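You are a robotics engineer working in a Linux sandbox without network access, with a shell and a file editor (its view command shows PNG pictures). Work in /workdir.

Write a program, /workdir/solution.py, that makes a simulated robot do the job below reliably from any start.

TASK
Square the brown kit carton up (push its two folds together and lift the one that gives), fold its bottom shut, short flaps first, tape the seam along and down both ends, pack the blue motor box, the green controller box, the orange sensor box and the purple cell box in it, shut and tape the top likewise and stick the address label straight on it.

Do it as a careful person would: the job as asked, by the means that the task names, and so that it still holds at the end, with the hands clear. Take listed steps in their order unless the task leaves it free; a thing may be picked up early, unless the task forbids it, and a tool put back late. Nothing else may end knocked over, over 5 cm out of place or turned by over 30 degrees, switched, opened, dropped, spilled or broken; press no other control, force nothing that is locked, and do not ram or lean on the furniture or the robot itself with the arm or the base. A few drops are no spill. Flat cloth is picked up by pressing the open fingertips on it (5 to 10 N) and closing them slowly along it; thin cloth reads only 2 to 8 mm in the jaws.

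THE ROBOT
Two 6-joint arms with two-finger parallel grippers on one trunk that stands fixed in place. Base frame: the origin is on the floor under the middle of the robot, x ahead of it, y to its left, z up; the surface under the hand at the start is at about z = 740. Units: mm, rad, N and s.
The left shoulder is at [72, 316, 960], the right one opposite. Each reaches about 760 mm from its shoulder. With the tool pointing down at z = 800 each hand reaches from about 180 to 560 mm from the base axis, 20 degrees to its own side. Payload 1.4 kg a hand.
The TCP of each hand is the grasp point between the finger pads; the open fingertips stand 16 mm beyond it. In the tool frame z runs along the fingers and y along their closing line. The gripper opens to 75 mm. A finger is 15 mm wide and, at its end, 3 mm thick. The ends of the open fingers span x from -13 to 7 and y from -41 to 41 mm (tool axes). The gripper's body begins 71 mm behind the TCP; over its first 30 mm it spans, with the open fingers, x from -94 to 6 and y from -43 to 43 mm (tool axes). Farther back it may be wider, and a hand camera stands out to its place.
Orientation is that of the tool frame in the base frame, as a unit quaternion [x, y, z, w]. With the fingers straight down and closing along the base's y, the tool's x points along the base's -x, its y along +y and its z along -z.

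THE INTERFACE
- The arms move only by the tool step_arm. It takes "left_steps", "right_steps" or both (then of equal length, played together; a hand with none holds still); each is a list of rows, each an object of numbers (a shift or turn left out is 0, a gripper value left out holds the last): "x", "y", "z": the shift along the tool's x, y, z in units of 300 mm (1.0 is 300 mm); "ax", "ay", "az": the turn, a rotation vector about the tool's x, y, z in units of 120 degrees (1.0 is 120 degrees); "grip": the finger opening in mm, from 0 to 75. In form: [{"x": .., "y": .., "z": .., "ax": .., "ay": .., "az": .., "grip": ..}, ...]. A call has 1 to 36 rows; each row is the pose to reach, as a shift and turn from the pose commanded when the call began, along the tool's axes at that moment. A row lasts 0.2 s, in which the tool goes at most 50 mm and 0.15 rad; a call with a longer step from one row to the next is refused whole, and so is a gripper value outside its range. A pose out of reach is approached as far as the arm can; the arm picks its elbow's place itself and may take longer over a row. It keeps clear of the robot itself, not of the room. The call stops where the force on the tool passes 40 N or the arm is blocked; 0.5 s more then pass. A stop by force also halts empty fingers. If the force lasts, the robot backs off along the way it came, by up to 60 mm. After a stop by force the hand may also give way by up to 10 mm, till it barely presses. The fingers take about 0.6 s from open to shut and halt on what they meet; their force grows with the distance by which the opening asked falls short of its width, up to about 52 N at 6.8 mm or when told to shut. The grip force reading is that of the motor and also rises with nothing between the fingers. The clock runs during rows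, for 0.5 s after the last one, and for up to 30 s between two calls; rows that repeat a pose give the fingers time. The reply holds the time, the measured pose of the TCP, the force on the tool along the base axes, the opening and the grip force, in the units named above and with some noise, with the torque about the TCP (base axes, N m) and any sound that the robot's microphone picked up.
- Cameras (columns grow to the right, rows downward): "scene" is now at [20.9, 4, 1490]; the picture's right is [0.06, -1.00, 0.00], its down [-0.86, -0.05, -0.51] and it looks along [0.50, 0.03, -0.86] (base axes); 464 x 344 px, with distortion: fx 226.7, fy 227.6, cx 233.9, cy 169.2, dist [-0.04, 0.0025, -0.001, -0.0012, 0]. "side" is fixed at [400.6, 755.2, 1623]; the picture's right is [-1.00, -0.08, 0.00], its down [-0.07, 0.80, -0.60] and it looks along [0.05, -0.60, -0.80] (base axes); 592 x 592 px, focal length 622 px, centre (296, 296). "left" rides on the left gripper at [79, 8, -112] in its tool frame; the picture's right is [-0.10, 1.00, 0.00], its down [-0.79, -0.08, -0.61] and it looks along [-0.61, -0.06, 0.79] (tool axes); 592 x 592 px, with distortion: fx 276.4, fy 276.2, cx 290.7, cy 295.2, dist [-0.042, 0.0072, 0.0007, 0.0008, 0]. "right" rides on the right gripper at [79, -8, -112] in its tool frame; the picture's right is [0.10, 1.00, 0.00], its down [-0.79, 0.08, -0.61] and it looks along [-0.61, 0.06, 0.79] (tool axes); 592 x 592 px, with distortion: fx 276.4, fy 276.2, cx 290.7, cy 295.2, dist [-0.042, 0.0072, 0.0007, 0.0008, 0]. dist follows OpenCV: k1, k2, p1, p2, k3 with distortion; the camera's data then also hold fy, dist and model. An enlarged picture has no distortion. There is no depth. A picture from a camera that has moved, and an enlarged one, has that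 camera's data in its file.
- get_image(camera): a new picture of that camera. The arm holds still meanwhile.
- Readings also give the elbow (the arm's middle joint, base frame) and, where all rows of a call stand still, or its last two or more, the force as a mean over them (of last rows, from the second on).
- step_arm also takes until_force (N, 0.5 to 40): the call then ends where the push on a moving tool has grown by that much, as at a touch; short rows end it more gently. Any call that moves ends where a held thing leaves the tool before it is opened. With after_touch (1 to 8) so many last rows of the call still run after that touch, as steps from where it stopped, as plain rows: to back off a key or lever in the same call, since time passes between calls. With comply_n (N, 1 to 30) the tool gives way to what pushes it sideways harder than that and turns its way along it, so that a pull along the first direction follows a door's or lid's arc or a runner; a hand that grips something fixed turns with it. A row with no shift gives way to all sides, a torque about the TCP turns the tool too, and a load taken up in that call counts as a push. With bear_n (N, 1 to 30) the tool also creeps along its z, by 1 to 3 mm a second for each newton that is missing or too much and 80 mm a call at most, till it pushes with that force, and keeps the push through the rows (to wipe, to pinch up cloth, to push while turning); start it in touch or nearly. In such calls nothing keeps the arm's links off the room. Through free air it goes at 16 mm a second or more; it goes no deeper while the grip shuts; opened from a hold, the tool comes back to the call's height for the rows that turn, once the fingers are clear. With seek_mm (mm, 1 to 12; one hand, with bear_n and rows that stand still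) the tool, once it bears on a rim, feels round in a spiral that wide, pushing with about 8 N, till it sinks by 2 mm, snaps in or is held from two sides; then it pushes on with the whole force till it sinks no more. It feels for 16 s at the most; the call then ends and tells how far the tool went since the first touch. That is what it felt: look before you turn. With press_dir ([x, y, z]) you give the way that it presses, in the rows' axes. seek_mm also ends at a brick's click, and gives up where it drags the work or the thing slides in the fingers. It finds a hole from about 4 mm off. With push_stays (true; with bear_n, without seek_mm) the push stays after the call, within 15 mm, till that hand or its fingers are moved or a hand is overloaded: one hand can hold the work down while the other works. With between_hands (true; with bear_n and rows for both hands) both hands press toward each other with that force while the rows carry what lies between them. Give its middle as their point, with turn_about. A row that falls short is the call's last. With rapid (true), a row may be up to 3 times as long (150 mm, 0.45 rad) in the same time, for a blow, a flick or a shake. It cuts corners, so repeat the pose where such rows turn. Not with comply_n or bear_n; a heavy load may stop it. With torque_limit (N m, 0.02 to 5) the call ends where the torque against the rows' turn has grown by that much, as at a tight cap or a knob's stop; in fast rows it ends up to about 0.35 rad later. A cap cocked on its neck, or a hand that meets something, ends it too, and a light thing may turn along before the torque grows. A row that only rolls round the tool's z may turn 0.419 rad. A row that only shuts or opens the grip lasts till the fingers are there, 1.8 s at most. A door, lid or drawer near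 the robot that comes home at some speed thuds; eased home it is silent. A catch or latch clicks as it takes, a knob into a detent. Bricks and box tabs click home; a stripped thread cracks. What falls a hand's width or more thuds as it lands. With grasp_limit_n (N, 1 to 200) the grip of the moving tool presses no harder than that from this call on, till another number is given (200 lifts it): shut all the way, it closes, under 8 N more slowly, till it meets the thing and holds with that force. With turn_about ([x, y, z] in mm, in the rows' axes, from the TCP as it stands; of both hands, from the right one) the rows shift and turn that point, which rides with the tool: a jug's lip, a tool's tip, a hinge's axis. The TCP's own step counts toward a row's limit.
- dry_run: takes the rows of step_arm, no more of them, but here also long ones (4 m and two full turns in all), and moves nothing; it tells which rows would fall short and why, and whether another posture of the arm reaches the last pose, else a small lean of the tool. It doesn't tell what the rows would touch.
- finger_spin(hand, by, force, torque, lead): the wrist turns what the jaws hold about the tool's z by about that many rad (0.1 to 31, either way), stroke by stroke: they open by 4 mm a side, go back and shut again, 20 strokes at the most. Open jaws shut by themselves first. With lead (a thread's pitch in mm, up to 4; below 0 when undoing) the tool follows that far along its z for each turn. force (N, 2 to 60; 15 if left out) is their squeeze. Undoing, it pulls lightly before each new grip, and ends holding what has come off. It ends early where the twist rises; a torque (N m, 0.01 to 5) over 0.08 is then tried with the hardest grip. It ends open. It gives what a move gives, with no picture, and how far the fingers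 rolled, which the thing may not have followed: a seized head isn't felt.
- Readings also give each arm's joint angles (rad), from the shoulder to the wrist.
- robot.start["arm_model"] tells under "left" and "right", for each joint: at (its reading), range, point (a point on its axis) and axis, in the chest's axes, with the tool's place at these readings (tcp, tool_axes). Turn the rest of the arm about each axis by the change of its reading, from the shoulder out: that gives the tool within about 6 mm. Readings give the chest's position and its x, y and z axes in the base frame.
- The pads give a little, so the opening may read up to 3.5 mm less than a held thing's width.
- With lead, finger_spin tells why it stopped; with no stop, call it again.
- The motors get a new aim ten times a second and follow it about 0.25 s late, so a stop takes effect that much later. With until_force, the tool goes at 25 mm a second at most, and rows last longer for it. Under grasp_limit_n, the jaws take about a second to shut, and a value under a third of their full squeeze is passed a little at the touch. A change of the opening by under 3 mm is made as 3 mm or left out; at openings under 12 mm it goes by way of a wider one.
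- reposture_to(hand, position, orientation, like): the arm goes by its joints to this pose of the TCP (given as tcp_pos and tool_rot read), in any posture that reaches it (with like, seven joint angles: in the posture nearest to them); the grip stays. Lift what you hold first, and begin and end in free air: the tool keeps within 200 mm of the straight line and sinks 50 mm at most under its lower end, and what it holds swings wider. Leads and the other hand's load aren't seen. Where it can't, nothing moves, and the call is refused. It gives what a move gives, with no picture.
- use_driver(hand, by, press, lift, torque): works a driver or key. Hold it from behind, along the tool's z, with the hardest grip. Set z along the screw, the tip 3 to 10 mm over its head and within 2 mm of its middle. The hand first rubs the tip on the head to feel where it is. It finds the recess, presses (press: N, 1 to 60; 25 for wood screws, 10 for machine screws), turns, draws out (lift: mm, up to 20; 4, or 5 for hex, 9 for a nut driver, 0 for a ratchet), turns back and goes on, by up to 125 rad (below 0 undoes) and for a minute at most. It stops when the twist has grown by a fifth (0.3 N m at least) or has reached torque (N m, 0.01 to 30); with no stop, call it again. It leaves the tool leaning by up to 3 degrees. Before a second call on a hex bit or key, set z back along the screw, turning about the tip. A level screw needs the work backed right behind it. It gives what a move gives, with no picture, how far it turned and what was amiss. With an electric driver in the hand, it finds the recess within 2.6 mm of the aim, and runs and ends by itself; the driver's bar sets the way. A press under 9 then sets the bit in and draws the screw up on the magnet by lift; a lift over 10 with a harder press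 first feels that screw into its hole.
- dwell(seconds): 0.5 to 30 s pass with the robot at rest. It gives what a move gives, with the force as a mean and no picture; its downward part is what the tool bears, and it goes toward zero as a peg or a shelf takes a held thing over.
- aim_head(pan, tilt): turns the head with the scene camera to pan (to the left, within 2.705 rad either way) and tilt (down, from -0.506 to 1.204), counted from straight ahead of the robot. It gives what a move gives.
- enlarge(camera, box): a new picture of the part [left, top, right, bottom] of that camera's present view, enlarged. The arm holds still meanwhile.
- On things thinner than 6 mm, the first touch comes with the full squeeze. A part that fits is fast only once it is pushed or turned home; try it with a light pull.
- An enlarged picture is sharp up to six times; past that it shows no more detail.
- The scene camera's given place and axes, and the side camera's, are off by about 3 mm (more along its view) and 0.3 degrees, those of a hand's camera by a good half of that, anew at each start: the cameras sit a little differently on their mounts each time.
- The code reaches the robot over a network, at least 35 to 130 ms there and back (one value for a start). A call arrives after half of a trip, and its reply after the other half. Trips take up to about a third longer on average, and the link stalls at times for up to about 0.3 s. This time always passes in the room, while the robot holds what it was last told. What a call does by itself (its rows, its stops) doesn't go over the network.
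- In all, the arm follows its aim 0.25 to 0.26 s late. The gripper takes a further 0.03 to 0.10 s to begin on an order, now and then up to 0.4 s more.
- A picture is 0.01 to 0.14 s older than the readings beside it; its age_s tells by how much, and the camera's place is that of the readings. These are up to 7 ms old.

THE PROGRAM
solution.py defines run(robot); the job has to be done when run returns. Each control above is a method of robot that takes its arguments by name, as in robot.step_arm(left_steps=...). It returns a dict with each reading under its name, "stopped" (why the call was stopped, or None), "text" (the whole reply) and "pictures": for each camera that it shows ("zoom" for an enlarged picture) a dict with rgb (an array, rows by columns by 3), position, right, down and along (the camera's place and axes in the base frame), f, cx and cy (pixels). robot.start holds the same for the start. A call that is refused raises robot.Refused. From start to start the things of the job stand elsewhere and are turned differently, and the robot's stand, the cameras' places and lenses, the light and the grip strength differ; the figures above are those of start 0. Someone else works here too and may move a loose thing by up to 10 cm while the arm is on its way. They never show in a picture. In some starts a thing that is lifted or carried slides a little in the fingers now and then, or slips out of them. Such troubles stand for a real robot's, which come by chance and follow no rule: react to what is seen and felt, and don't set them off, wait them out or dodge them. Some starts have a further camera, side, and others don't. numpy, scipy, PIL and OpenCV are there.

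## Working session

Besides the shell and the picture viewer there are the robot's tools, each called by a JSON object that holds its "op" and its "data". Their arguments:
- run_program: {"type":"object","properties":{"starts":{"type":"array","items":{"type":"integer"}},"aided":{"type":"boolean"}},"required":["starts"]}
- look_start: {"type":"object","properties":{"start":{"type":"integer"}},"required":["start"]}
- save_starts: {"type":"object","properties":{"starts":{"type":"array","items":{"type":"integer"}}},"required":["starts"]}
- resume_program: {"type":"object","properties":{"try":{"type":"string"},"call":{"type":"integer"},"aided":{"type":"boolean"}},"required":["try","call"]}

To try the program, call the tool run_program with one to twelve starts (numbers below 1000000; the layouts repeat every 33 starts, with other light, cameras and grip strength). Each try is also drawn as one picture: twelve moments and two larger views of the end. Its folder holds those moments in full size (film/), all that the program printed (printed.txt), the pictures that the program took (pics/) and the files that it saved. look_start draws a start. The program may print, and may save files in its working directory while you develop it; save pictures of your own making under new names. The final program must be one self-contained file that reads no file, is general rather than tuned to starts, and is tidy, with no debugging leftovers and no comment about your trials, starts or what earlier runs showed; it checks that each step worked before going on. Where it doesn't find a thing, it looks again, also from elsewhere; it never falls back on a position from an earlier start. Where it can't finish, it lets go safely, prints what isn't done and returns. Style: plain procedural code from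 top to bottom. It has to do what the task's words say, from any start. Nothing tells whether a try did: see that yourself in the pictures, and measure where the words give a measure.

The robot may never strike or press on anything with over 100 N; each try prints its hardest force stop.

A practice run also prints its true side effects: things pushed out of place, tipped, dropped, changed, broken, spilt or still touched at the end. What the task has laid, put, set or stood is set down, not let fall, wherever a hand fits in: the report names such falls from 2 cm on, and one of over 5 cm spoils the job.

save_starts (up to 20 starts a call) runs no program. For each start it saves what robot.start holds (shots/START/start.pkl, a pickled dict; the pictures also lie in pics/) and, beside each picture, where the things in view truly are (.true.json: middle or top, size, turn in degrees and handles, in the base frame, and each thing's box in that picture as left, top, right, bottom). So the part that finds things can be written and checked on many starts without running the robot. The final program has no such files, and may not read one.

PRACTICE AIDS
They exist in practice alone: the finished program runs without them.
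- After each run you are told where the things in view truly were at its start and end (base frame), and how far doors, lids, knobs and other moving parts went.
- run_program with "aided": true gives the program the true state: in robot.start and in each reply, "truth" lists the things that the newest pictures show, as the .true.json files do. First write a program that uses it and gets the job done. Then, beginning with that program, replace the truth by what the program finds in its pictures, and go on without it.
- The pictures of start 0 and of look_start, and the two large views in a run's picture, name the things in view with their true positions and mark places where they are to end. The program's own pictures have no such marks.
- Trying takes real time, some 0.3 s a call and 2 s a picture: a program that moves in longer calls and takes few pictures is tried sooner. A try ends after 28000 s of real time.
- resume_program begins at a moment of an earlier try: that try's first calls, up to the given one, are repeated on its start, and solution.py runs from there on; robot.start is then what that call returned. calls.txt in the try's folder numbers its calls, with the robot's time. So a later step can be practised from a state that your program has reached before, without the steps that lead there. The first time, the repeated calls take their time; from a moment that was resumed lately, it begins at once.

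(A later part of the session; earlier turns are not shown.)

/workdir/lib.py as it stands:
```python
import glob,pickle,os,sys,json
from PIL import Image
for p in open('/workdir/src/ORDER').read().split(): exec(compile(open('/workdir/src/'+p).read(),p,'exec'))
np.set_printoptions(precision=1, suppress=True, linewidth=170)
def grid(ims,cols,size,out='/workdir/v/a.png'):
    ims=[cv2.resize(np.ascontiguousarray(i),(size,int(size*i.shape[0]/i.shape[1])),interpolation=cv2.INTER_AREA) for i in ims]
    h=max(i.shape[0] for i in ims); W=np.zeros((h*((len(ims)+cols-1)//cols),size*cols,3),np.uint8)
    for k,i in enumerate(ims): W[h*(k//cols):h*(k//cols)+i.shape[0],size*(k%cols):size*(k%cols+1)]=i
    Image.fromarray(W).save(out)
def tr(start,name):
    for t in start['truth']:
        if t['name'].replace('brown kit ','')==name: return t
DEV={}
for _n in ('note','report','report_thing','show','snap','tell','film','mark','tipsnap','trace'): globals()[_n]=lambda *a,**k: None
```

```bash
cd /workdir && ls && wc -l src/*.py && cat dry_all.py
```

```text
a1.py
a10.py
a11.py
a12.py
a13.py
a14.py
a15.py
a16.py
a17.py
a18.py
a19.py
a2.py
a20.py
a21.py
a22.py
a23.py
a24.py
a25.py
a3.py
a4.py
a5.py
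a6.py
a7.py
a8.py
a9.py
b1.py
b2.py
b3.py
b4.py
b5.py
b6.py
b7.py
b8.py
c1.py
c2.py
c3.py
c4.py
d1.py
d2.py
d3.py
dry.py
dry_all.py
dsum.py
e1.py
e2.py
e3.py
e_bal.py
e_bg.py
e_or.py
e_turn.py
ed.py
exp
f1.py
f2.py
f3.py
f4.py
f5.py
g1.py
g2.py
g3.py
g4.py
g5.py
g6.py
g7.py
h1.py
h10.py
h11.py
h2.py
h3.py
h4.py
h5.py
h6.py
h7.py
h8.py
h9.py
i1.py
i2.py
j1.py
j2.py
j3.py
j4.py
k1.py
k2.py
k3.py
k4.py
k5.py
lay.py
lib.py
mk.py
pics
runs
sheet.py
shots
solution.py
src
src_bak1
src_bak2
start0
tab.py
tm.py
v
   320 src/base.py
   126 src/cal.py
   171 src/carton.py
    96 src/clear.py
   159 src/dev.py
   128 src/flaps.py
   120 src/label.py
    51 src/main.py
   109 src/pack.py
   239 src/see.py
   203 src/square.py
   274 src/tape.py
   198 src/things.py
   176 src/turn.py
  2370 total
"""dry_all.py k...: the whole job after the survey on an ideal robot."""
exec(open("/workdir/lib.py").read()); exec(open("/workdir/lay.py").read().replace("from lib import *",""))
import time, traceback, builtins
class R:
    class Refused(Exception): pass
    def __init__(s): s.T={h:chain(h,motor_joints(h,PARK[h])[0])[2] for h in HANDS}; s.w={h:75. for h in s.T}; s.t=0; s.start=s.reply()
    def reply(s):
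        r={'t':s.t,'stopped':None,'text':'heard: rip snap','pictures':{}}
        for h,T in s.T.items(): r.update({h+'_tcp_pos':T[:3,3].tolist(),h+'_tool_rot':Rotation.from_matrix(T[:3,:3]).as_quat().tolist(),h+'_wrist_force':[0,0,0],h+'_torque':[0,0,0],h+'_width':s.w[h],h+'_finger_force':0})
        return r
    def held(s,h):
        p=s.T[h][:3,3]; P=S['places']
        for n,(half,*_) in BOXES.items():
            if n in S['things'] and np.linalg.norm(P[n][:3,3]-p)<55: return 2*half[1]-1
        return 22 if p[2]<800 else 3
    def step_arm(s,**k):
        DEV['n']+=1
        for h in s.T:
            rows=k.get(h+'_steps')
            if not rows: continue
            P=[s.T[h]@pose(np.array([r['x'],r['y'],r['z']])*300,spin(np.array([r['ax'],r['ay'],r['az']])*math.radians(120))) for r in rows]
            gaps=[gap(a,b) for a,b in zip([s.T[h]]+P,P)]; f=3 if k.get('rapid') else 1
            if not(max(d for d,a in gaps)<=50*f and max(a for d,a in gaps)<=0.15*f): raise s.Refused(str(('too long',h,max(d for d,a in gaps),max(a for d,a in gaps))))
            s.T[h]=P[-1]; s.w[h]=rows[-1].get('grip',s.w[h]); nr=len(rows)
            if s.w[h]==0 and 'grasp_limit_n' in k: s.w[h]=s.held(h)
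        s.t+=0.2*nr+0.5
        return s.reply()
    def __getattr__(s,name): return lambda **k: s.reply()
_where=where
def where(h):
    return S['ideal'].get(h,_where(h)) if 'ideal' in S else _where(h)
_pressing,_move=pressing,move
PR={}
def pressing(h,T,push,point=TIP):
    A=_pressing(h,T,push,point); PR[A.tobytes()]=T; return A
def move(paths,**k):
    out=_move(paths,**k)
    for h in paths: S['ideal'][h]=PR.get(S['aim'][h].tobytes(),S['aim'][h]) if not isinstance(paths[h],np.ndarray) and False else PR.get(np.asarray(paths[h]).reshape(-1,4,4)[-1].tobytes(),S['aim'][h])
    return out
settle=lambda *a,**k: None; picture=lambda *a,**k: {'hidden':0}
find_carton=lambda *a,**k: travel(PARK)
carton_stayed=lambda *a:True; look_closely=lambda *a:0; gun_in_hand=lambda h:None; find=lambda n,a:it_is(n,S['places'][n])
see_label=lambda *a:None; label_seen=lambda T:(T,1); truth=lambda *a:{}
def trace(): builtins.print('   ',[(f.name,f.lineno) for f in traceback.extract_tb(sys.exc_info()[2])][1:])
def print(*a):
    if isinstance(a[0],str) and (a[0].startswith('[') or a[0] in ('tip','start','label before')) or not isinstance(a[0],str): return
    builtins.print('  ',*[round(x,1) if isinstance(x,float) else x for x in a])
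for k in map(int,sys.argv[1:]):
    t=time.time(); S.clear(); DEV['n']=0; blank(); r=R(); begin(r); keep={n:S[n] for n in ('reply','aim')}; T=layout(k); S.update(keep); S['ideal']={}
    carton_is("lying", [*table_numbers(T @ pose([SHORT / 2, 0, 0])), 2]); builtins.print('== layout',k)
    STEPS=(('gun',lambda:bring_gun(gun_rest)),)+STEPS[1:]
    work(); builtins.print('   sim %.0f s, calls %d, real %.0f'%(r.t,DEV['n'],time.time()-t),flush=True)
```

```bash
cd /workdir && cat src/base.py src/square.py
```

```text
import itertools
import math
import numpy as np
import cv2
from scipy.spatial.transform import Rotation

HANDS = ("left", "right")
SIDE = {"left": 1.0, "right": -1.0}
TABLE = 740.0
X, Y, Z = np.eye(3)
S = {}


class Trouble(Exception):
    """A step that cannot be finished."""


# ---------------------------------------------------------------- geometry

def vec(*a):
    return np.array(a, float)


def unit(v):
    v = np.asarray(v, float)
    return v / np.linalg.norm(v)


def spin(w):
    """The rotation by a rotation vector in rad."""
    return cv2.Rodrigues(np.asarray(w, float))[0]


def rot(axis, deg):
    return spin(unit(axis) * math.radians(deg))


def rotvec(R):
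    return Rotation.from_matrix(R).as_rotvec()


def pose(p, R=np.eye(3)):
    T = np.eye(4)
    T[:3, :3] = R
    T[:3, 3] = p
    return T


def inv(T):
    return pose(-T[:3, :3].T @ T[:3, 3], T[:3, :3].T)


def at(T, p):
    return np.asarray(p, float) @ T[:3, :3].T + T[:3, 3]


def nudge(x):
    """A small change of pose from three shifts in mm and three turns in degrees."""
    return pose(x[:3], spin(np.radians(x[3:6])))


def shifted(T, d):
    return pose(T[:3, 3] + np.asarray(d, float), T[:3, :3])


def turned(T, point, axis, deg):
    R = rot(axis, deg)
    return pose(point + R @ (T[:3, 3] - point), R @ T[:3, :3])


def tool_axes(z, x):
    """Tool orientation with the fingers along z and the hand camera toward x."""
    z = unit(z)
    y = unit(np.cross(z, x))
    return np.column_stack([np.cross(y, z), y, z])


def blend(A, B, t):
    w = rotvec(A[:3, :3].T @ B[:3, :3])
    return pose(A[:3, 3] + t * (B[:3, 3] - A[:3, 3]), A[:3, :3] @ spin(w * t))


def gap(A, B):
    return np.linalg.norm(A[:3, 3] - B[:3, 3]), np.linalg.norm(rotvec(A[:3, :3].T @ B[:3, :3]))


# ---------------------------------------------------------------- kinematics

LOW = vec(-2.583, -1.536, 0.035, -1.536, 0.035, -2.059)
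HIGH = vec(3.019, 2.059, 3.054, 1.536, 3.107, 2.059)
WRIST = vec(-44.0, 0.0, -166.3)
UPPER, FORE, FORE_BEND, NECK = 264.0, math.hypot(60, 245), math.atan2(60, 245), 74.0
TIP = vec(-3.0, 0.0, 16.0)
STIFF = vec(80, 80, 80, 10, 11, 10)
FLEX = np.radians([0.06, 0.06, 0.06, 0.5, 0.5, 0.5])
WIND_UP, WIND_UP_PER_N = 34.0, 5.0
STAND = [(pose([-30, 0, 1100]), vec(32, 32, 400), 32), (pose([0, 0, 870]), vec(150, 420, 20))]


def chain(hand, q):
    """Points and axes of the six joints, and the tool pose, for joint angles q."""
    s = SIDE[hand]
    points = np.array([[60, 0, 919], [80, 0, 960], [80, 0, 1224], [20, 0, 1469], [20, 0, 1543], [20, 0, 1543.0]])
    points[:, 1] = 300 * s
    axes = np.array([-s * Z, Y, Y, Y, -s * X, Y])
    T = pose([64, 133.7 * s, 1543], np.column_stack([X, s * Z, -s * Y]))
    for i in range(5, -1, -1):
        R = spin(axes[i] * q[i])
        points[i + 1:] = (points[i + 1:] - points[i]) @ R.T + points[i]
        axes[i + 1:] = axes[i + 1:] @ R.T
        T = pose(R @ (T[:3, 3] - points[i]) + points[i], R @ T[:3, :3])
    return points, axes, T


def joints_for(hand, T):
    """Joint angles for a tool pose and their least distance from a limit in rad (below 0: out of reach)."""
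    s = SIDE[hand]
    w = at(T, WRIST) - vec(60, 300 * s, 960)
    swing = math.atan2(w[1], w[0])
    c, n = math.cos(swing), math.sin(swing)
    R = np.array([[c, n, 0], [-n, c, 0], [0, 0, 1]]) @ T[:3, :3]
    z = R[:, 2]
    q5 = math.acos(max(-1, min(1, -s * z[1])))
    pitch = math.atan2(z[0], z[2])
    if pitch < -1.0:
        pitch += 2 * math.pi
    out = math.hypot(w[0], w[1]) - 20 - NECK * math.sin(pitch)
    up = w[2] - NECK * math.cos(pitch)
    d = math.hypot(out, up)
    bend = math.acos(max(-1, min(1, (d * d - UPPER ** 2 - FORE ** 2) / (2 * UPPER * FORE))))
    q2 = math.atan2(out, up) - math.atan2(FORE * math.sin(bend), UPPER + FORE * math.cos(bend))
    q3 = bend + FORE_BEND
    ref = vec(math.cos(pitch), 0, -math.sin(pitch))
    q6 = math.atan2(-s * np.cross(ref, R[:, 0]) @ z, ref @ R[:, 0])
    q = vec(-s * swing, q2, q3, pitch - q2 - q3, q5, q6)
    margin = min((q - LOW).min(), (HIGH - q).min(), (UPPER + FORE - d) / 150)
    return q, margin


def weight_torque(hand, q):
    """What the arm's own weight does to each joint, in N m."""
    points, axes, T = chain(hand, q)
    centres = np.vstack([points[1], (points[1:4] + points[2:5]) / 2, points[4], at(T, [-27, 0, -101])])
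    weights = vec(0, 13.7, 9.8, 4.4, 3.9, 7.2)
    total = np.cumsum(weights[::-1])[::-1]
    levers = np.cumsum((centres * weights[:, None])[::-1], 0)[::-1] - total[:, None] * points
    return (axes[:, 1] * levers[:, 0] - axes[:, 0] * levers[:, 1]) / 1000


def true_pose(hand, q, error=None):
    """Where the tool truly is at motor angles q; error holds the joints' zero errors and the arm's base error."""
    error = S["error"][hand] if error is None else error
    base = pose([60, 300 * SIDE[hand], 920])
    T = chain(hand, q + np.radians(error[:6]) + FLEX * weight_torque(hand, q))[2]
    return base @ nudge(error[6:12]) @ inv(base) @ T


def motor_joints(hand, T):
    """Motor angles that put the tool truly at T, and their least distance from a limit."""
    error = S["error"][hand]
    base = pose([60, 300 * SIDE[hand], 920])
    q, margin = joints_for(hand, base @ inv(nudge(error[6:12])) @ inv(base) @ T)
    q = q - np.radians(error[:6]) - FLEX * weight_torque(hand, q)
    straight = 1 - math.cos(max(0.0, q[2] - FORE_BEND) / 2)
    return q, min(margin, (q - LOW).min(), (HIGH - q).min(), straight * 3.4)


def reach_margin(hand, poses):
    return min(motor_joints(hand, T)[1] for T in poses)


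def tip_pose(point, R, tip=TIP):
    return pose(np.asarray(point, float) - R @ tip, R)


def give(hand, q, push, point):
    """How far each joint has to be wound up for the tool to exert push (N) at one of its points."""
    points, axes, T = chain(hand, q)
    return (axes * np.cross(at(T, point) - points, np.asarray(push, float))).sum(1) / 1000 * (1 / STIFF + FLEX)


def pressing(hand, T, push, point=TIP, most=175.0):
    """The pose to command so that the soft arm rests at T while it exerts push (N) at a point of the tool,
    or as much of it as the arm allows without taking itself for blocked."""
    q = motor_joints(hand, T)[0]
    wound = give(hand, q, push, point)
    aim = true_pose(hand, q + wound)
    far = np.linalg.norm(aim[:3, 3] - T[:3, 3]) + 1e-6
    share = min(most / far, WIND_UP / max(WIND_UP, far - WIND_UP_PER_N * np.linalg.norm(push)))
    return aim if share >= 1 else true_pose(hand, q + wound * share)


def command_for(hand, T):
    """The pose to send for the tool to come to T, making up for the weight of what the hand holds."""
    q, margin = motor_joints(hand, T)
    if margin < -0.08:
        raise Trouble(f"the {hand} hand can't reach {T[:3, 3].round()}")
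    if margin < 0: print('beyond reach',hand,T[:3,3],np.degrees(q))
    if hand in S["load"]:
        weight, point = S["load"][hand]
        q = q + give(hand, q, weight * Z, point)
    return chain(hand, np.clip(q, np.maximum(LOW + 0.005, (-9, -9, FORE_BEND + 0.15, -9, -9, -9)), HIGH - 0.005))[2]


# ---------------------------------------------------------------- moving

def begin(robot):
    S["robot"] = robot
    S["reply"] = robot.start
    S["error"] = {h: np.zeros(12) for h in HANDS}
    S["load"], S["held"], S["taken at"], S["places"], S["flaps"] = {}, {}, {}, {}, {}
    S["heard"], S["stopped"] = "", set()
    S["things"] = {"table": [(pose([600, 0, TABLE - 50]), vec(450, 900, 50))], "stand": STAND}
    S["sent"] = {h: read_pose(h) for h in HANDS}
    S["aim"] = {h: where(h) for h in HANDS}


def read_pose(hand):
    r = S["reply"]
    return pose(r[hand + "_tcp_pos"], Rotation.from_quat(r[hand + "_tool_rot"]).as_matrix())


def under_load(hand, q):
    """Motor angles q with the give of the links under what the hand is pressing on."""
    return q - FLEX * STIFF * (joints_for(hand, S["sent"][hand])[0] - q)


def where(hand):
    return true_pose(hand, under_load(hand, joints_for(hand, read_pose(hand))[0]))


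def force(hand):
    return np.array(S["reply"][hand + "_wrist_force"], float)


def width(hand):
    return S["reply"][hand + "_width"]


def call(name, **args):
    r = getattr(S["robot"], name)(**args)
    if "left_tcp_pos" in r:
        S["reply"] = r
    S["heard"] += "".join(line for line in r["text"].split("\n") if line.startswith("heard"))
    return r


def row_for(start, T, grip):
    D = inv(start) @ T
    row = dict(zip(("x", "y", "z"), map(float, D[:3, 3] / 300)))
    row.update(zip(("ax", "ay", "az"), map(float, rotvec(D[:3, :3]) / math.radians(120))))
    if grip is not None:
        row["grip"] = float(grip)
    return row


def move(paths, speed=200.0, turn=0.68, grips=None, hold=0, **options):
    """Takes the hands through their lists of poses together; tells why it stopped early, or None."""
    paths = {h: ([p] if isinstance(p, np.ndarray) and p.ndim == 2 else list(p)) for h, p in paths.items()}
    grips = grips or {}
    for h in grips:
        paths.setdefault(h, [S["aim"][h]])
    last = {h: S["aim"][h] for h in paths}
    aims = []
    for k in range(max(len(p) for p in paths.values())):
        goal = {h: p[min(k, len(p) - 1)] for h, p in paths.items()}
        gaps = [gap(last[h], goal[h]) for h in paths]
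        n = max(1, math.ceil(max(max(d / speed, a / turn) for d, a in gaps) / 0.2 - 1e-6))
        aims += [{h: blend(last[h], goal[h], (i + 1) / n) for h in paths} for i in range(n)]
        last = goal
    aims += [last] * hold
    rapid = speed > 225 or turn > 0.7
    if rapid:
        options["rapid"] = True
    rows, row_aims, last = [], [], S["sent"]
    for aim in aims:
        row = {h: command_for(h, T) for h, T in aim.items()}
        n = 1 + int(max(max(d / 48, a / 0.145) for d, a in (gap(last[h], row[h]) for h in row)) / (3 if rapid else 1))
        rows += [{h: blend(last[h], row[h], (i + 1) / n) for h in row} for i in range(n)]
        row_aims += [aim] * n
        last = row
    first = 0
    while first < len(rows):
        end = first + 1
        while end < min(len(rows), first + 36) and all(gap(S["sent"][h], T)[1] < 2.0 for h, T in rows[end].items()):
            end += 1
        steps = {h + "_steps": [row_for(S["sent"][h], row[h], grips.get(h)) for row in rows[first:end]] for h in paths}
        reply = call("step_arm", **steps, **options)
        if reply["stopped"] or "as far as the arm can" in reply["text"]:
            S["stopped"] = set(HANDS)
            for h in paths:
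                S["sent"][h] = read_pose(h)
                S["aim"][h] = where(h)
            return reply["stopped"] or "out of reach"
        S["sent"].update(rows[end - 1])
        S["aim"].update(row_aims[end - 1])
        first = end
    return None


def start_afresh(hand):
    """After a stop the commanded pose is known only roughly; an absolute move on the spot makes it known again."""
    r, T = S["reply"], read_pose(hand)
    try:
        call("reposture_to", hand=hand, position=r[hand + "_tcp_pos"], orientation=r[hand + "_tool_rot"], like=r[hand + "_joint angles"])
    except S["robot"].Refused:
        return
    S["sent"][hand] = T
    S["aim"][hand] = where(hand)
    S["stopped"].discard(hand)


def settle(goals, within=1.5, tries=2):
    """Makes up for the joints' friction till the fingertips are at their goals."""
    for _ in range(tries):
        off = {h: at(T, TIP) - at(where(h), TIP) for h, T in goals.items()}
        paths = {h: shifted(S["aim"][h], d * min(1.0, 8 / np.linalg.norm(d))) for h, d in off.items() if np.linalg.norm(d) > within}
        if not paths:
            return
        move(paths)


# ---------------------------------------------------------------- sliding the carton with the fingertips

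EDGE = vec(6, 0, 16)
OTHER = {"left": "right", "right": "left"}


def leaning(u, inward, ahead=0.0):
    """Fingers down, leaning along u and closing along it, with the camera toward the robot."""
    return rot(u, ahead) @ tool_axes(math.tan(math.radians(inward)) * u - Z, np.cross(u, Z))


def from_side(hand, u, lean, ahead):
    """Fingers pointing down, inward from the hand's own side and a little ahead, with the camera outward."""
    inward = SIDE[hand] * u
    return rot(u, ahead) @ tool_axes(math.sin(math.radians(lean)) * inward - math.cos(math.radians(lean)) * Z, -inward)


def foot_of(x):
    """The spot under the middle of the lying carton's lowest wall, and the way along that wall."""
    u = heading(x[2])[0]
    return vec(x[0], x[1], TABLE) - SHORT / 2 * math.cos(math.radians(x[3])) * u, u


def tip_on_carton(hand, stance, x, ahead, lean, across):
    """A fingertip's pose on top of the flat carton, or else on a wall at the hand's own side, and the way that it presses."""
    o, u = foot_of(x)
    s, w = SIDE[hand], np.cross(Z, u)
    if stance == "lying" and x[3] < 45:
        return tip_pose(o + (10 + across) * w + (20 - 90 * s) * u + (10 - 2 * s) * Z, leaning(u, s * (10 + lean), ahead)), -Z
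    if stance == "lying":
        return tip_pose(o - s * (HALF[0] + 2) * u + 16 * Z, leaning(u, s * (35 + lean / 2), ahead)), s * u
    spot = vec(x[0], x[1], TABLE + (95 if stance == "bottom up" else 80)) + s * (HALF[1] + 2) * w
    return tip_pose(spot, from_side(hand, heading(0.4 * x[2] - 90 + 12 * s)[0], 48 + lean / 2, ahead)), -s * w


def slide_with_tips(goal):
    """Slides and turns the carton on the table with a fingertip of each hand on it."""
    stance, x = S["carton"]

    def on(hand, how, t, gap=0.0, up=0.0, push=0.0, pull=0.0):
        (T, into), (after, _) = (tip_on_carton(hand, stance, x + k * (goal - x), *how) for k in (t, t + 0.1))
        way = after[:3, 3] - T[:3, 3]
        return pressing(hand, shifted(T, up * Z - gap * into), push * into + pull * way / (np.linalg.norm(way) + 1))

    def ease(hand, how):
        keys = [on(hand, how, t, *off) for t in (0, 1) for off in ((15, 0), (22, 50))] + [on(hand, how, 0.5)]
        return ease_of({hand: keys}, 0, ("carton", "table"), {hand: [on(hand, how, t, 0, 0, 6, 3) for t in (0, 1)]})

    holds = [(ahead, lean, across) for lean in (0, 15, 28) for ahead in (0, 15, 30, -12) for across in (-40, 0, 32)]
    chosen = {h: easiest(holds, lambda how: ease(h, how), 8) for h in HANDS}
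    print('tips',stance,x,goal,chosen)
    if min(score for score, _ in chosen.values()) < -20:
        raise Trouble("the carton is out of the hands' reach")

    def both(*step):
        return {h: on(h, chosen[h][1], *step) for h in HANDS}

    travel(both(0, 22, 50), grips={h: 0 for h in HANDS})
    if not carton_stayed(12):
        return
    pull = 3 if x[3] < 45 else 1.5 if ("front", TOP) in S["flaps"] else 0.5
    together([both(0, 15), both(0, -2), both(0, 0, 0, 6)], speed=100)
    goals = {h: at(where(h), TIP) + at(both(1)[h], TIP) - at(both(0)[h], TIP) for h in HANDS}
    together([both(t, 0, 0, 6, pull) for t in (0.05, 0.25, 0.5, 0.75, 1)], speed=100); show('slid'); film('slid')
    for _ in range(3 if x[3] < 45 else 0):
        lags = {h: np.clip((goals[h] - at(where(h), TIP)) * (1, 1, 0), -12, 12) for h in HANDS}; print('lags',lags)
        if np.abs(list(lags.values())).max() > 4:
            move({h: shifted(S["aim"][h], lags[h]) for h in HANDS}, speed=100)
    now = {h: where(h) for h in HANDS}
    move({h: [T, shifted(T, both(1, 15)[h][:3, 3] - both(1)[h][:3, 3])] for h, T in now.items()}, speed=120)
    back_off()
    carton_is(stance, goal)
    find_carton()


def slide_till(ease, places):
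    """Slides the carton with the fingertips to the first of some places where a step is easy, if it isn't where it stands."""
    stance, x = S["carton"]
    carton_is(stance, x - vec(0, 0, 180 * round((x[2] - places[0][2]) / 180), 0))

    def easy(x):
        return min(carton_room(stance, x), ease(x))

    if easy(S["carton"][1]) > 8:
        return
    best, goal = easiest([vec(*place, x[3]) for place in places], easy, 16)
    print('slide till',x,goal,best)
    for _ in range(4):
        if easy(S["carton"][1]) > min(5, best - 6):
            return
        slide_with_tips(vec(*goal[:3], S["carton"][1][3]))
    if easy(S["carton"][1]) < -30:
        raise Trouble("I can't slide the carton to where I can work on it")


# ---------------------------------------------------------------- squaring the carton up

def fold_poses(x, hand, height=8.0):
    """For the hand that swings a short wall up: the other hand's pose as a stop at the foot, its own at an angle of the wall, and the way to its side."""
    o, u = foot_of(x)
    out = -SIDE[hand] * u

    def arc(angle, hinge=o + (LONG / 2 + 2) * out + height * Z):
        swung = math.cos(math.radians(angle)) * out + math.sin(math.radians(angle)) * Z
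        return tip_pose(hinge + SHORT * swung - min(5, angle / 2.4) * Z, leaning(u, 35 * SIDE[hand]))

    return tip_pose(o - 118 * out, leaning(u, -35 * SIDE[hand])), arc, out


def swinging(x):
    """The hand that has to swing the walls toward the square, and the angle at which its wall stands."""
    return ("left", 180 - x[3]) if x[3] > 90 else ("right", x[3] * (x[3] > 8))


def squaring_ease(x):
    hand, start = swinging(x)
    stop, arc, out = fold_poses(x, hand, 2 if start else 8)
    first = shifted(arc(start), 8 * out)
    keys = {OTHER[hand]: [shifted(stop, 90 * Z), stop, shifted(stop, 120 * Z - 100 * out)], hand: [shifted(first, 60 * Z), first, arc(98), arc(140)]}
    pressed = {OTHER[hand]: [pressing(OTHER[hand], stop, 16 * out - 23 * Z)],
               hand: [pressing(hand, arc(start), -np.interp(start, (5, 25), (32, 11)) * out), pressing(hand, arc(140), -2 * out - 12 * Z)]}
    return ease_of(keys, 0, ("carton", "table"), pressed)


def swing_walls(over, height):
    """Pushes the two folds together, lifts the one that gives and takes it over past the square, so that the carton stays up.
    Tells how that went."""
    x = S["carton"][1]
    hand, start = swinging(x)
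    other = OTHER[hand]
    stop, arc, out = fold_poses(x, hand, 2 if start else height)
    first = shifted(arc(start), (14 if start else 6) * out)
    travel({other: shifted(stop, 90 * Z), hand: shifted(first, 60 * Z)}, grips={h: 0 for h in HANDS})
    if not carton_stayed(4):
        return "moved"
    move({other: [shifted(stop, 15 * Z), shifted(stop, -5 * Z)], hand: [shifted(first, 15 * Z), first]}, speed=90)
    settle({hand: first}, 0.8)
    lag = (S["aim"][hand][:3, 3] - first[:3, 3]) * Z
    stop = tip_pose(at(where(other), TIP), stop[:3, :3])
    move({other: pressing(other, stop, -20 * Z), hand: pressing(hand, shifted(arc(start), lag - 8 * out), (-1 if start else -3) * out)}, speed=70)
    hinge = at(where(hand), TIP) - at(arc(start, 0 * Z), TIP)
    show('touch'); print('start',start,'hinge',(hinge-foot_of(x)[0])@out,hinge[2],'stop',(at(stop,TIP)-foot_of(x)[0])@out,at(stop,TIP)[2])

    def both(angle, push):
        T = arc(angle, hinge)
        return {other: pressing(other, stop, push / 2 * out - (12 + push / 3) * Z), hand: pressing(hand, T, push * unit(at(stop, TIP) - at(T, TIP)))}

    def span():
        return np.linalg.norm(at(where(hand), TIP) - at(where(other), TIP))

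    flat = span()
    for steps in (((0, 30), (4.5, 32)), ((8, 31), (13, 28), (20, 22), (25, 17)), ((45, 10),), ((45, 22),), ((70, 7), (92, 5))):
        steps = [step for step in steps if step[0] >= start]
        if not steps or (steps == [(45, 22)] and (start or span() < flat - 12)):
            continue
        stopped = together([both(*step) for step in steps], speed=90)
        angle, push = steps[-1]
        show(f'arc{steps[-1:]} {span()-flat:.1f}',[hand])
        slipped = not start and angle < 10 and span() < flat - 40
        stiff = steps == [(45, 22)] and span() > flat - 12
        if stiff and not stopped:
            together([both(*step) for step in ((25, 8), (13, 8), (0, 4))], speed=90)
        if stopped or slipped or stiff:
            back_off()
            find_carton()
            return "slipped" if slipped else "stiff"
    hinge = at(where(hand), TIP) - at(arc(91, 0 * Z), TIP)
    move({other: pressing(other, stop, 3 * out - 10 * Z), hand: [pressing(hand, arc(98, hinge), -a * out - b * Z) for a, b in ((4.5, 4), (3, 14))]}, speed=70)
    if where(hand)[2, 3] < arc(98, hinge)[2, 3] - 20:
        back_off()
        carton_is("lying", [*foot_of(x)[0][:2], x[2], 90])
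        find_carton()
        return "fallen"
    stop = where(other)
    move({other: [stop, shifted(stop, 30 * Z - 20 * out), shifted(stop, 120 * Z - 100 * out)]}, speed=150)
    move({hand: [pressing(hand, arc(angle, hinge), -2 * out - 12 * Z) for angle in (110, 121, over)]}, speed=70); show('over',[hand]); film('over')
    call("dwell", seconds=6)
    move({hand: [arc(over, hinge)] + [shifted(arc(angle, hinge), 6 * Z) for angle in (120, 105, 90)]}, speed=80)
    back_off([hand])
    carton_is("lying", [*foot_of(x)[0][:2], x[2], 90])
    find_carton()
    return "swung"


def square_up():
    over, height = 133.0, 8.5
    for _ in range(9):
        x = S["carton"][1]
        middle = foot_of(x * (0, 0, 0, 1) + (0, 0, -90, 0))[0][1]
        places = [(a, b - middle, yaw) for a in (445, 425, 465, 405, 485) for b in range(-40, 121, 10) for yaw in (-90, -84, -78, -100, -70)]
        slide_till(squaring_ease, sorted(places, key=lambda p: abs(p[0] - 445) + abs(p[1] + middle - 10) + 3 * abs(p[2] + 90)))
        hand = swinging(S["carton"][1])[0]
        outcome = swing_walls(over, height)
        angle = S["carton"][1][3]
        if abs(angle - 90) < 4.5:
            return
        height += {"slipped": -2.5, "stiff": 2.0}.get(outcome, 0)
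        if outcome == "swung" and abs(angle - 90) < 25:
            over = np.clip(over + SIDE[hand] * (angle - 90), 122, 146)
    if abs(angle - 90) > 10:
        raise Trouble("the carton doesn't stay square")
```

```bash
cd /workdir && cat src/tape.py src/main.py
```

```text
# ---------------------------------------------------------------- the tape gun

GUN_HOLD = pose([-196, 33.5, -4], tool_axes(vec(0.2, 0, -0.98), X))
GUN_BALLS = np.array([[0, 0, z, 14] for z in (-13, 13)] + [[x, 33.5, 0, 18] for x in (-235, -260, -285)] + [[-32, 14, 0, 28]]
                     + [[-107 + 28 * math.cos(a), 58.5 + 28 * math.sin(a), z, 27] for a in range(6) for z in (-5, 5)], float)
ROLLER, HANDLE = 12.0, 22.0


def gun_ease(ways, hold, but="easel"):
    """How much room the gun, and the hand that holds it so, have at some poses."""
    balls = np.vstack([np.column_stack([at(G, GUN_BALLS[:, :3]), GUN_BALLS[:, 3]]) for G in ways])
    but = ("gun", "table", but)
    return min(distance(balls, blocks_but(but)), ease_of({"right": [G @ hold for G in ways]}, 40, but))


def carry_hold(ways):
    """A hold from above, the other way round than for taping, that the arm can keep through these poses of the gun."""
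    holds = [pose([back, 33.5, -4], rot(Y, -lean) @ tool_axes(-Z, -X)) for back, lean in ((-202, 20), (-199, 30), (-208, 10))]
    return easiest(holds, lambda hold: gun_ease(ways, hold), 8)


def gun_way(A, B):
    """Poses of the gun on a low way from one place to another, round the feeder."""
    A, B = (G @ pose(ROLL) for G in (A, B))
    ways = []
    for t, turn, ahead in itertools.product((0.5, 0.2, 0.8), (0.5, 0.2, 0.8), (0, -30, -60)):
        middle = pose(blend(A, B, t)[:3, 3] + ahead * X, blend(A, B, turn)[:3, :3])
        ways.append([shifted(blend(P, Q, k), 24 * Z) @ pose(-ROLL) for P, Q in ((A, middle), (middle, B)) for k in (0, 0.33, 0.67, 1)])
    return easiest(ways, lambda way: carry_hold(way)[0], 8)


def gun_rest():
    """A place for the gun well out of the carton's way, and turned so that the hand can take it the way it tapes."""
    y, z = S["places"]["label"][1, 3], S["places"]["gun"][2, 3]
    places = [pose([S["edge"] + ahead, y + aside, z], rot(Z, yaw)) @ pose(-ROLL)
              for aside in range(-40, 201, 30) for ahead in (60, 45, 80, 110) for yaw in (72, 60, 84, 48)]

    def ease(G):
        return min(gun_ease([G, shifted(G, 60 * Z)], GUN_HOLD), carry_hold([G])[0])

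    roomy = list(itertools.islice((G for G in places if ease(G) > 10), 10)) or [easiest(places, ease)[1]]
    return easiest(roomy, lambda G: gun_way(S["places"]["gun"], G)[0], 6)[1]


def take_gun(hold):
    """Grips the gun's handle; gives the tool's pose in the gun's frame, or None if the gun has been moved or was missed."""
    travel({"right": shifted(S["places"]["gun"] @ hold, 60 * Z)}, grips={"right": 50}, hold=1)
    if look_closely("right", "gun") > 18:
        return None
    T = S["places"]["gun"] @ hold
    move({"right": [shifted(T, 35 * Z), T]}, speed=100)
    settle({"right": T}); show('at gun',['right'])
    if where("right")[2, 3] < T[2, 3] + 8:
        move({}, grips={"right": 0}, grasp_limit_n=200); show('gripped',['right'])
    if not has_gun():
        move({}, grips={"right": 50})
        move({"right": shifted(T, 60 * Z)})
        return None
    S.setdefault("home", S["places"]["gun"])
    hold = inv(S["places"]["gun"]) @ where("right")
    hold[1, 3] = GUN_HOLD[1, 3]
    del S["things"]["gun"]
    holding("right", inv(hold), GUN_BALLS, 4.4, (-112, 42, -3))
    return hold


def has_gun():
    return abs(width("right") - HANDLE) < 4


def lay_gun(G, hold):
    """Lowers the gun onto the table and lets go of it."""
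    if has_gun():
        move({"right": shifted(G @ hold, 1 * Z)}, speed=70)
        settle({"right": G @ hold}, 2.5, 1); show('laid',['right'])
    S["load"], S["held"] = {}, {}
    move({}, grips={"right": 50})
    move({"right": shifted(G @ hold, 60 * Z)})
    it_is("gun", G)


def bring_gun(place):
    """Carries the gun, just clear of the top, to the place that a function gives."""
    for _ in range(6):
        goal = place()
        score, way = gun_way(S["places"]["gun"], goal); print('gun to',table_numbers(goal),score)
        hold = take_gun(carry_hold(way)[1])
        if hold is None:
            continue
        move({"right": [G @ hold for G in way]}, speed=130)
        lay_gun(goal, hold)
        if look_closely("right", "gun") < 18:
            return
    raise Trouble("I can't move the tape gun")


def gun_home():
    """Where the gun was taken from, or as near to that as other things now allow."""
    shifts = sorted(itertools.product(range(-24, 25, 12), repeat=2), key=np.linalg.norm)
    return easiest([shifted(S["home"], (a, b, 0)) for a, b in shifts], lambda G: carry_hold([G])[0], 8)[1]


def core_in_hand(hold):
    """The pose of the roll's red core in the tool's frame as the hand's camera shows it, or None; it can slide only between the jaws' faces."""
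    pic, core = picture("right"), pose(ROLL + 27.5 * Z, rot(X, 90))
    red = hued(pic, 1, 10, 0.1)
    red -= 0.3 * (1 - np.abs(red)) * np.clip(colours(pic)[2] / 60 - 1, 0, 1)
    parts = [(at(inv(core), corners), red) for corners in (CORNERS * (64.5, 10, 15.5) + (-234.5, 33.5, 0), disc(ROLL, 36.5, [27.5]))]
    T, pixels = match(pic, [where("right") @ inv(hold) @ core @ pose(0 * Z, rot(Z, turn)) for turn in (0, -8, 8)], parts)
    print('in hand', table_numbers(inv(core) @ hold @ inv(where("right")) @ T), share_of(red, pixels))
    return inv(where("right")) @ T if share_of(red, pixels) > 0.3 else None


def hold_now(hold, first):
    """The hold on the gun, allowing for how far it has slid since it was first seen in the hand, and whether that is little."""
    now = core_in_hand(hold)
    if first is None or now is None or gap(first, now)[0] < 4:
        return hold, has_gun()
    if gap(first, now)[0] < 18 or gap(first, now)[1] < 0.12:
        now[:3, :3] = first[:3, :3]
    along, across, _ = np.abs((inv(first) @ now)[:3, 3])
    return hold @ first @ inv(now), has_gun() and along < 12 and across < 5


# ---------------------------------------------------------------- taping

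END = HALF[0] + ROLLER
LEGS = {"bottom up": -58.0, "upright": -49.0}


def gun_on(o, u, w, along, up, lean):
    """The gun's pose with its roller so far toward the robot from the seam's middle and so high, and its handle leaning back."""
    x = -(rot(w, -lean) @ Z)
    return pose(o - along * u + (2 + up) * Z, np.column_stack([x, np.cross(-w, x), -w]))


def sealing_ease(stance, x):
    (o, u, w), down = mouth(stance, x), LEGS[stance]
    stops = ((-END - 28, -45, 3, 0), (-END, down, 3, 6), (-END, 20, 7, 0), (END + 14, 14, 47, 0), (END, down, 47, -6), (END + 40, -30, 38, 0))
    ways = [gun_on(o, u, w, *stop[:3]) for stop in stops]
    pressed = [pressing("right", G @ GUN_HOLD, -stop[3] * u + 4 * Z, inv(GUN_HOLD)[:3, 3]) for G, stop in zip(ways, stops)]
    return min(long_flaps_ease(stance, x), gun_ease(ways, GUN_HOLD, "carton"), 120 * reach_margin("right", pressed))


def tape_seam(taken, first):
    """Rolls tape up the far end, along the seam and down the near end, and cuts it, while the left fingers hold the carton down.
    Tells whether the tape was heard to unroll at the far end; if not, none is laid."""
    (o, u, w), down = mouth(*S["carton"]), LEGS[S["carton"][0]]
    axes, trim, finger, hold = np.column_stack([-u, -w, Z]), np.zeros(3), where("left"), hold_now(taken, first)[0]

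    def roll(stops, free=(), within=6.0, speed=70):
        """Goes by stops (along, up, lean, push along, push up), and makes up for what the roller lags on the free axes.
        Gives where the roller has come to."""
        for _ in range(3):
            tools = [gun_on(o, u, w, *s[:3]) @ hold for s in stops]
            stopped = move({"right": [pressing("right", T, axes @ (trim + (s[3], 0, s[4])), inv(hold)[:3, 3]) for T, s in zip(tools, stops)],
                            "left": [pressing("left", finger, 0.8 * s[3] * u - 20 * Z, EDGE, 126) for s in stops]}, speed=speed, turn=0.5)
            if not has_gun():
                raise Trouble("the tape gun has slipped out of the hand")
            stops = stops[-1:]
            if stopped:
                print('STOPPED',stopped)
                for hand in HANDS:
                    start_afresh(hand)
                continue
            G=where('right')@inv(hold); print(f"[{DEV['n']}] {np.array(stops[0])} at {(G[:3,3]-o-2*Z)@axes} lean {math.degrees(math.atan2(G[:3,0]@u,-G[2,0])):.0f} roll {math.degrees(math.asin(G[2,2])):.0f} trim {trim} F {force('right')@axes} L {(at(where('left'),EDGE)-o-2*Z)@axes} apart {between(*(arm_balls(h,where(h),width(h)) for h in HANDS)):.0f}",[l for l in S['reply']['text'].split('\n') if 'hear' in l])
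            if not free:
                break
            lag, need = shortfall("right", tools[-1], inv(hold)[:3, 3], axes[:, free].T)
            trim[list(free)] = np.clip(trim[list(free)] + 0.7 * need, -2.5, 2.5)
            if np.abs(lag).max() < within:
                break
        return ((where("right") @ inv(hold))[:3, 3] - o - 2 * Z) @ axes

    for press in (6, 7, 8):
        S["heard"] = ""
        roll([(-END - 28, -45, 3, 0, 0), (-END - 14, down, 3, 0, 0)], (1, 2), speed=120)
        roll([(-END, down, 3, 0, 0), (-END, down, 3, press, 0)])
        wall = roll([(-END, -18, 3, press, 0.8)], (1, 2), 10)[0]
        if "rip" in S["heard"]:
            break
    else:
        roll([(-END - 30, -20, 3, 0, 0)], speed=120)
        return False
    o -= max(0, wall + END - 3) * u
    for inward in (26, 45):
        roll([(-END, -8, 4, 2, 0.8), (-END + 3, 20, 7, 0.8, 0.8), (-END + inward, 20, 10, 0.8, 0)], (0, 1, 2), 9)
        trim[2] = 0
        if roll([(-END + inward, ROLLER, 10, 0.8, -8)], (0, 1), 10)[2] > -5:
            break
        trim[:] = 0
    roll([(-30, ROLLER, 10, 0.8, -8)], (0, 1), 10); film('mid',o,400)
    hold, trim[0] = hold_now(taken, first)[0], min(0, trim[0])
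    finger = finger_across(o, u, w, -48, 0, along=10)
    move({"left": [where("left"), shifted(where("left"), 18 * Z), shifted(finger, 18 * Z), finger]}, speed=120)
    finger = where("left")
    roll([(-30, ROLLER, 10, 0.8, -8)])
    roll([(50, ROLLER, 15, 0.8, -8), (END - 37, ROLLER, 30, 0.8, -7)], (0, 1), 10)
    roll([(END - 24, ROLLER, 35, 0.5, -2), (END - 14, ROLLER + 6, 40, 0.5, 0), (END + 14, ROLLER + 2, 47, 0.5, 0), (END + 14, -22, 47, 0, -0.5)], (0, 1, 2), 8)
    trim[0] = 0
    roll([(END, -22, 47, 0, 0), (END, -22, 47, -6, 0)])
    roll([(END, down, 47, -6, -0.8)], (1, 2), 10); film('down',o-END*u,400)
    S["heard"] = ""
    for lean in (41, 37, 33, 28):
        roll([(END, down, lean, -5, 0)])
        if "snap" in S["heard"]:
            break
    trim[:] = 0
    roll([(END + 4, down, 38, 0, 0), (END + 40, -30, 38, 0, 0), (END + 40, 45, 28, 0, 0)], speed=120); film('off',o,400)
    return True


def return_gun(hold):
    """Takes the gun back to where it lay."""
    rest = S["places"]["gun"]
    if has_gun():
        travel({"right": shifted(rest @ hold, 70 * Z)})
    lay_gun(rest, hold)


def lift_gun(goal):
    """Takes the gun up and to a pose, anew if it slides in the jaws on the way; gives the hold on it and how it was first seen in the hand."""
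    for _ in range(8):
        if gun_ease([S["places"]["gun"], shifted(S["places"]["gun"], 60 * Z)], GUN_HOLD) < -5:
            bring_gun(gun_rest)
        taken = take_gun(GUN_HOLD)
        if taken is None:
            continue
        first = core_in_hand(taken)
        move({"right": shifted(S["places"]["gun"] @ taken, 70 * Z)}, speed=100)
        hold, firm = hold_now(taken, first)
        if firm:
            travel({"right": goal @ hold}, hold=2)
            hold, firm = hold_now(taken, first)
        if firm:
            return taken, first
        return_gun(hold)
        look_closely("right", "gun")
    raise Trouble("I can't take the tape gun")


def seal(end):
    """Folds the long flaps and tapes them down. Tells whether they stay down with the tape over both ends."""
    stance = S["carton"][0]
    for _ in range(4):
        bring_carton(lambda x: sealing_ease(stance, x), (430, 415, 445, 400, 460), (-22, -28, -15))
        travel(pushing(on_long_flaps(*mouth(*S["carton"]), -28), 0, 40), grips={"left": 0, "right": 70})
        if carton_stayed():
            break
    if not fold_long_flaps(end):
        return False
    mark('long%d' % end)
    o, u, w = mouth(*S["carton"])
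    taken, first = lift_gun(shifted(gun_on(o, u, w, -END - 30, -20, 3), -60 * w))
    caught = tape_seam(taken, first)
    back_off(["left"])
    travel({"left": PARK["left"]})
    return_gun(hold_now(taken, first)[0])
    find_carton(folds=[folded(LONG_FLAPS, end, 45)])
    return caught and S["flaps"]["front", end] == 90


def shut(end):
    """Folds an end shut, short flaps first, and tapes it. Short flaps that stand in the long ones' way are folded again for longer."""
    for seconds in (10, 16, 24, 30, 30):
        if S["flaps"].get(("front", end), 0) < 30:
            if not fold_short_flaps(end, seconds):
                continue
            mark('short%d' % end)
        if seal(end):
            return
    raise Trouble("the flaps don't stay shut")


# ---------------------------------------------------------------- the job

def get_ready():
    survey(calibrate()); mark('surveyed')
    bring_gun(gun_rest)
    find_carton()


def put_gun_back():
    find("label", round_about(S["places"]["label"], 250))
    bring_gun(gun_home)


def let_go():
    """Sets down what a hand holds where it took it, and takes the hands out of the way."""
    for hand in ("right", "left"):
        try:
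            back_off([hand])
            if hand in S["held"]:
                T = S["taken at"][hand]
                travel({hand: shifted(T, 60 * Z)})
                move({hand: T}, speed=70)
                del S["held"][hand], S["load"][hand]
                move({}, grips={hand: 75})
                move({hand: shifted(T, 60 * Z)})
            travel({hand: PARK[hand]})
        except (Trouble, S["robot"].Refused) as trouble:
            print(f"The {hand} hand stays where it is: {trouble}.")


STEPS = (("find the things and make room", get_ready),
         ("square the carton up", square_up),
         ("stand it bottom up", lambda: tip_over("bottom up")),
         ("fold and tape its bottom", lambda: shut(BOTTOM)),
         ("stand it upright", lambda: tip_over("upright")),
         ("pack the four boxes", pack),
         ("fold and tape its top", lambda: shut(TOP)),
         ("put the tape gun back", put_gun_back),
         ("stick the label on", stick_label))


def work(first=0):
    for k, (_, step) in list(enumerate(STEPS))[first:]:
        try:
            step(); mark(f'step{k}')
        except (Trouble, S["robot"].Refused) as trouble:
            print(f"I have to stop: {trouble}. Not done: {'; '.join(words for words, _ in STEPS[k:])}."); trace()
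            return let_go()
    print("The carton is packed, taped and labelled.")
```

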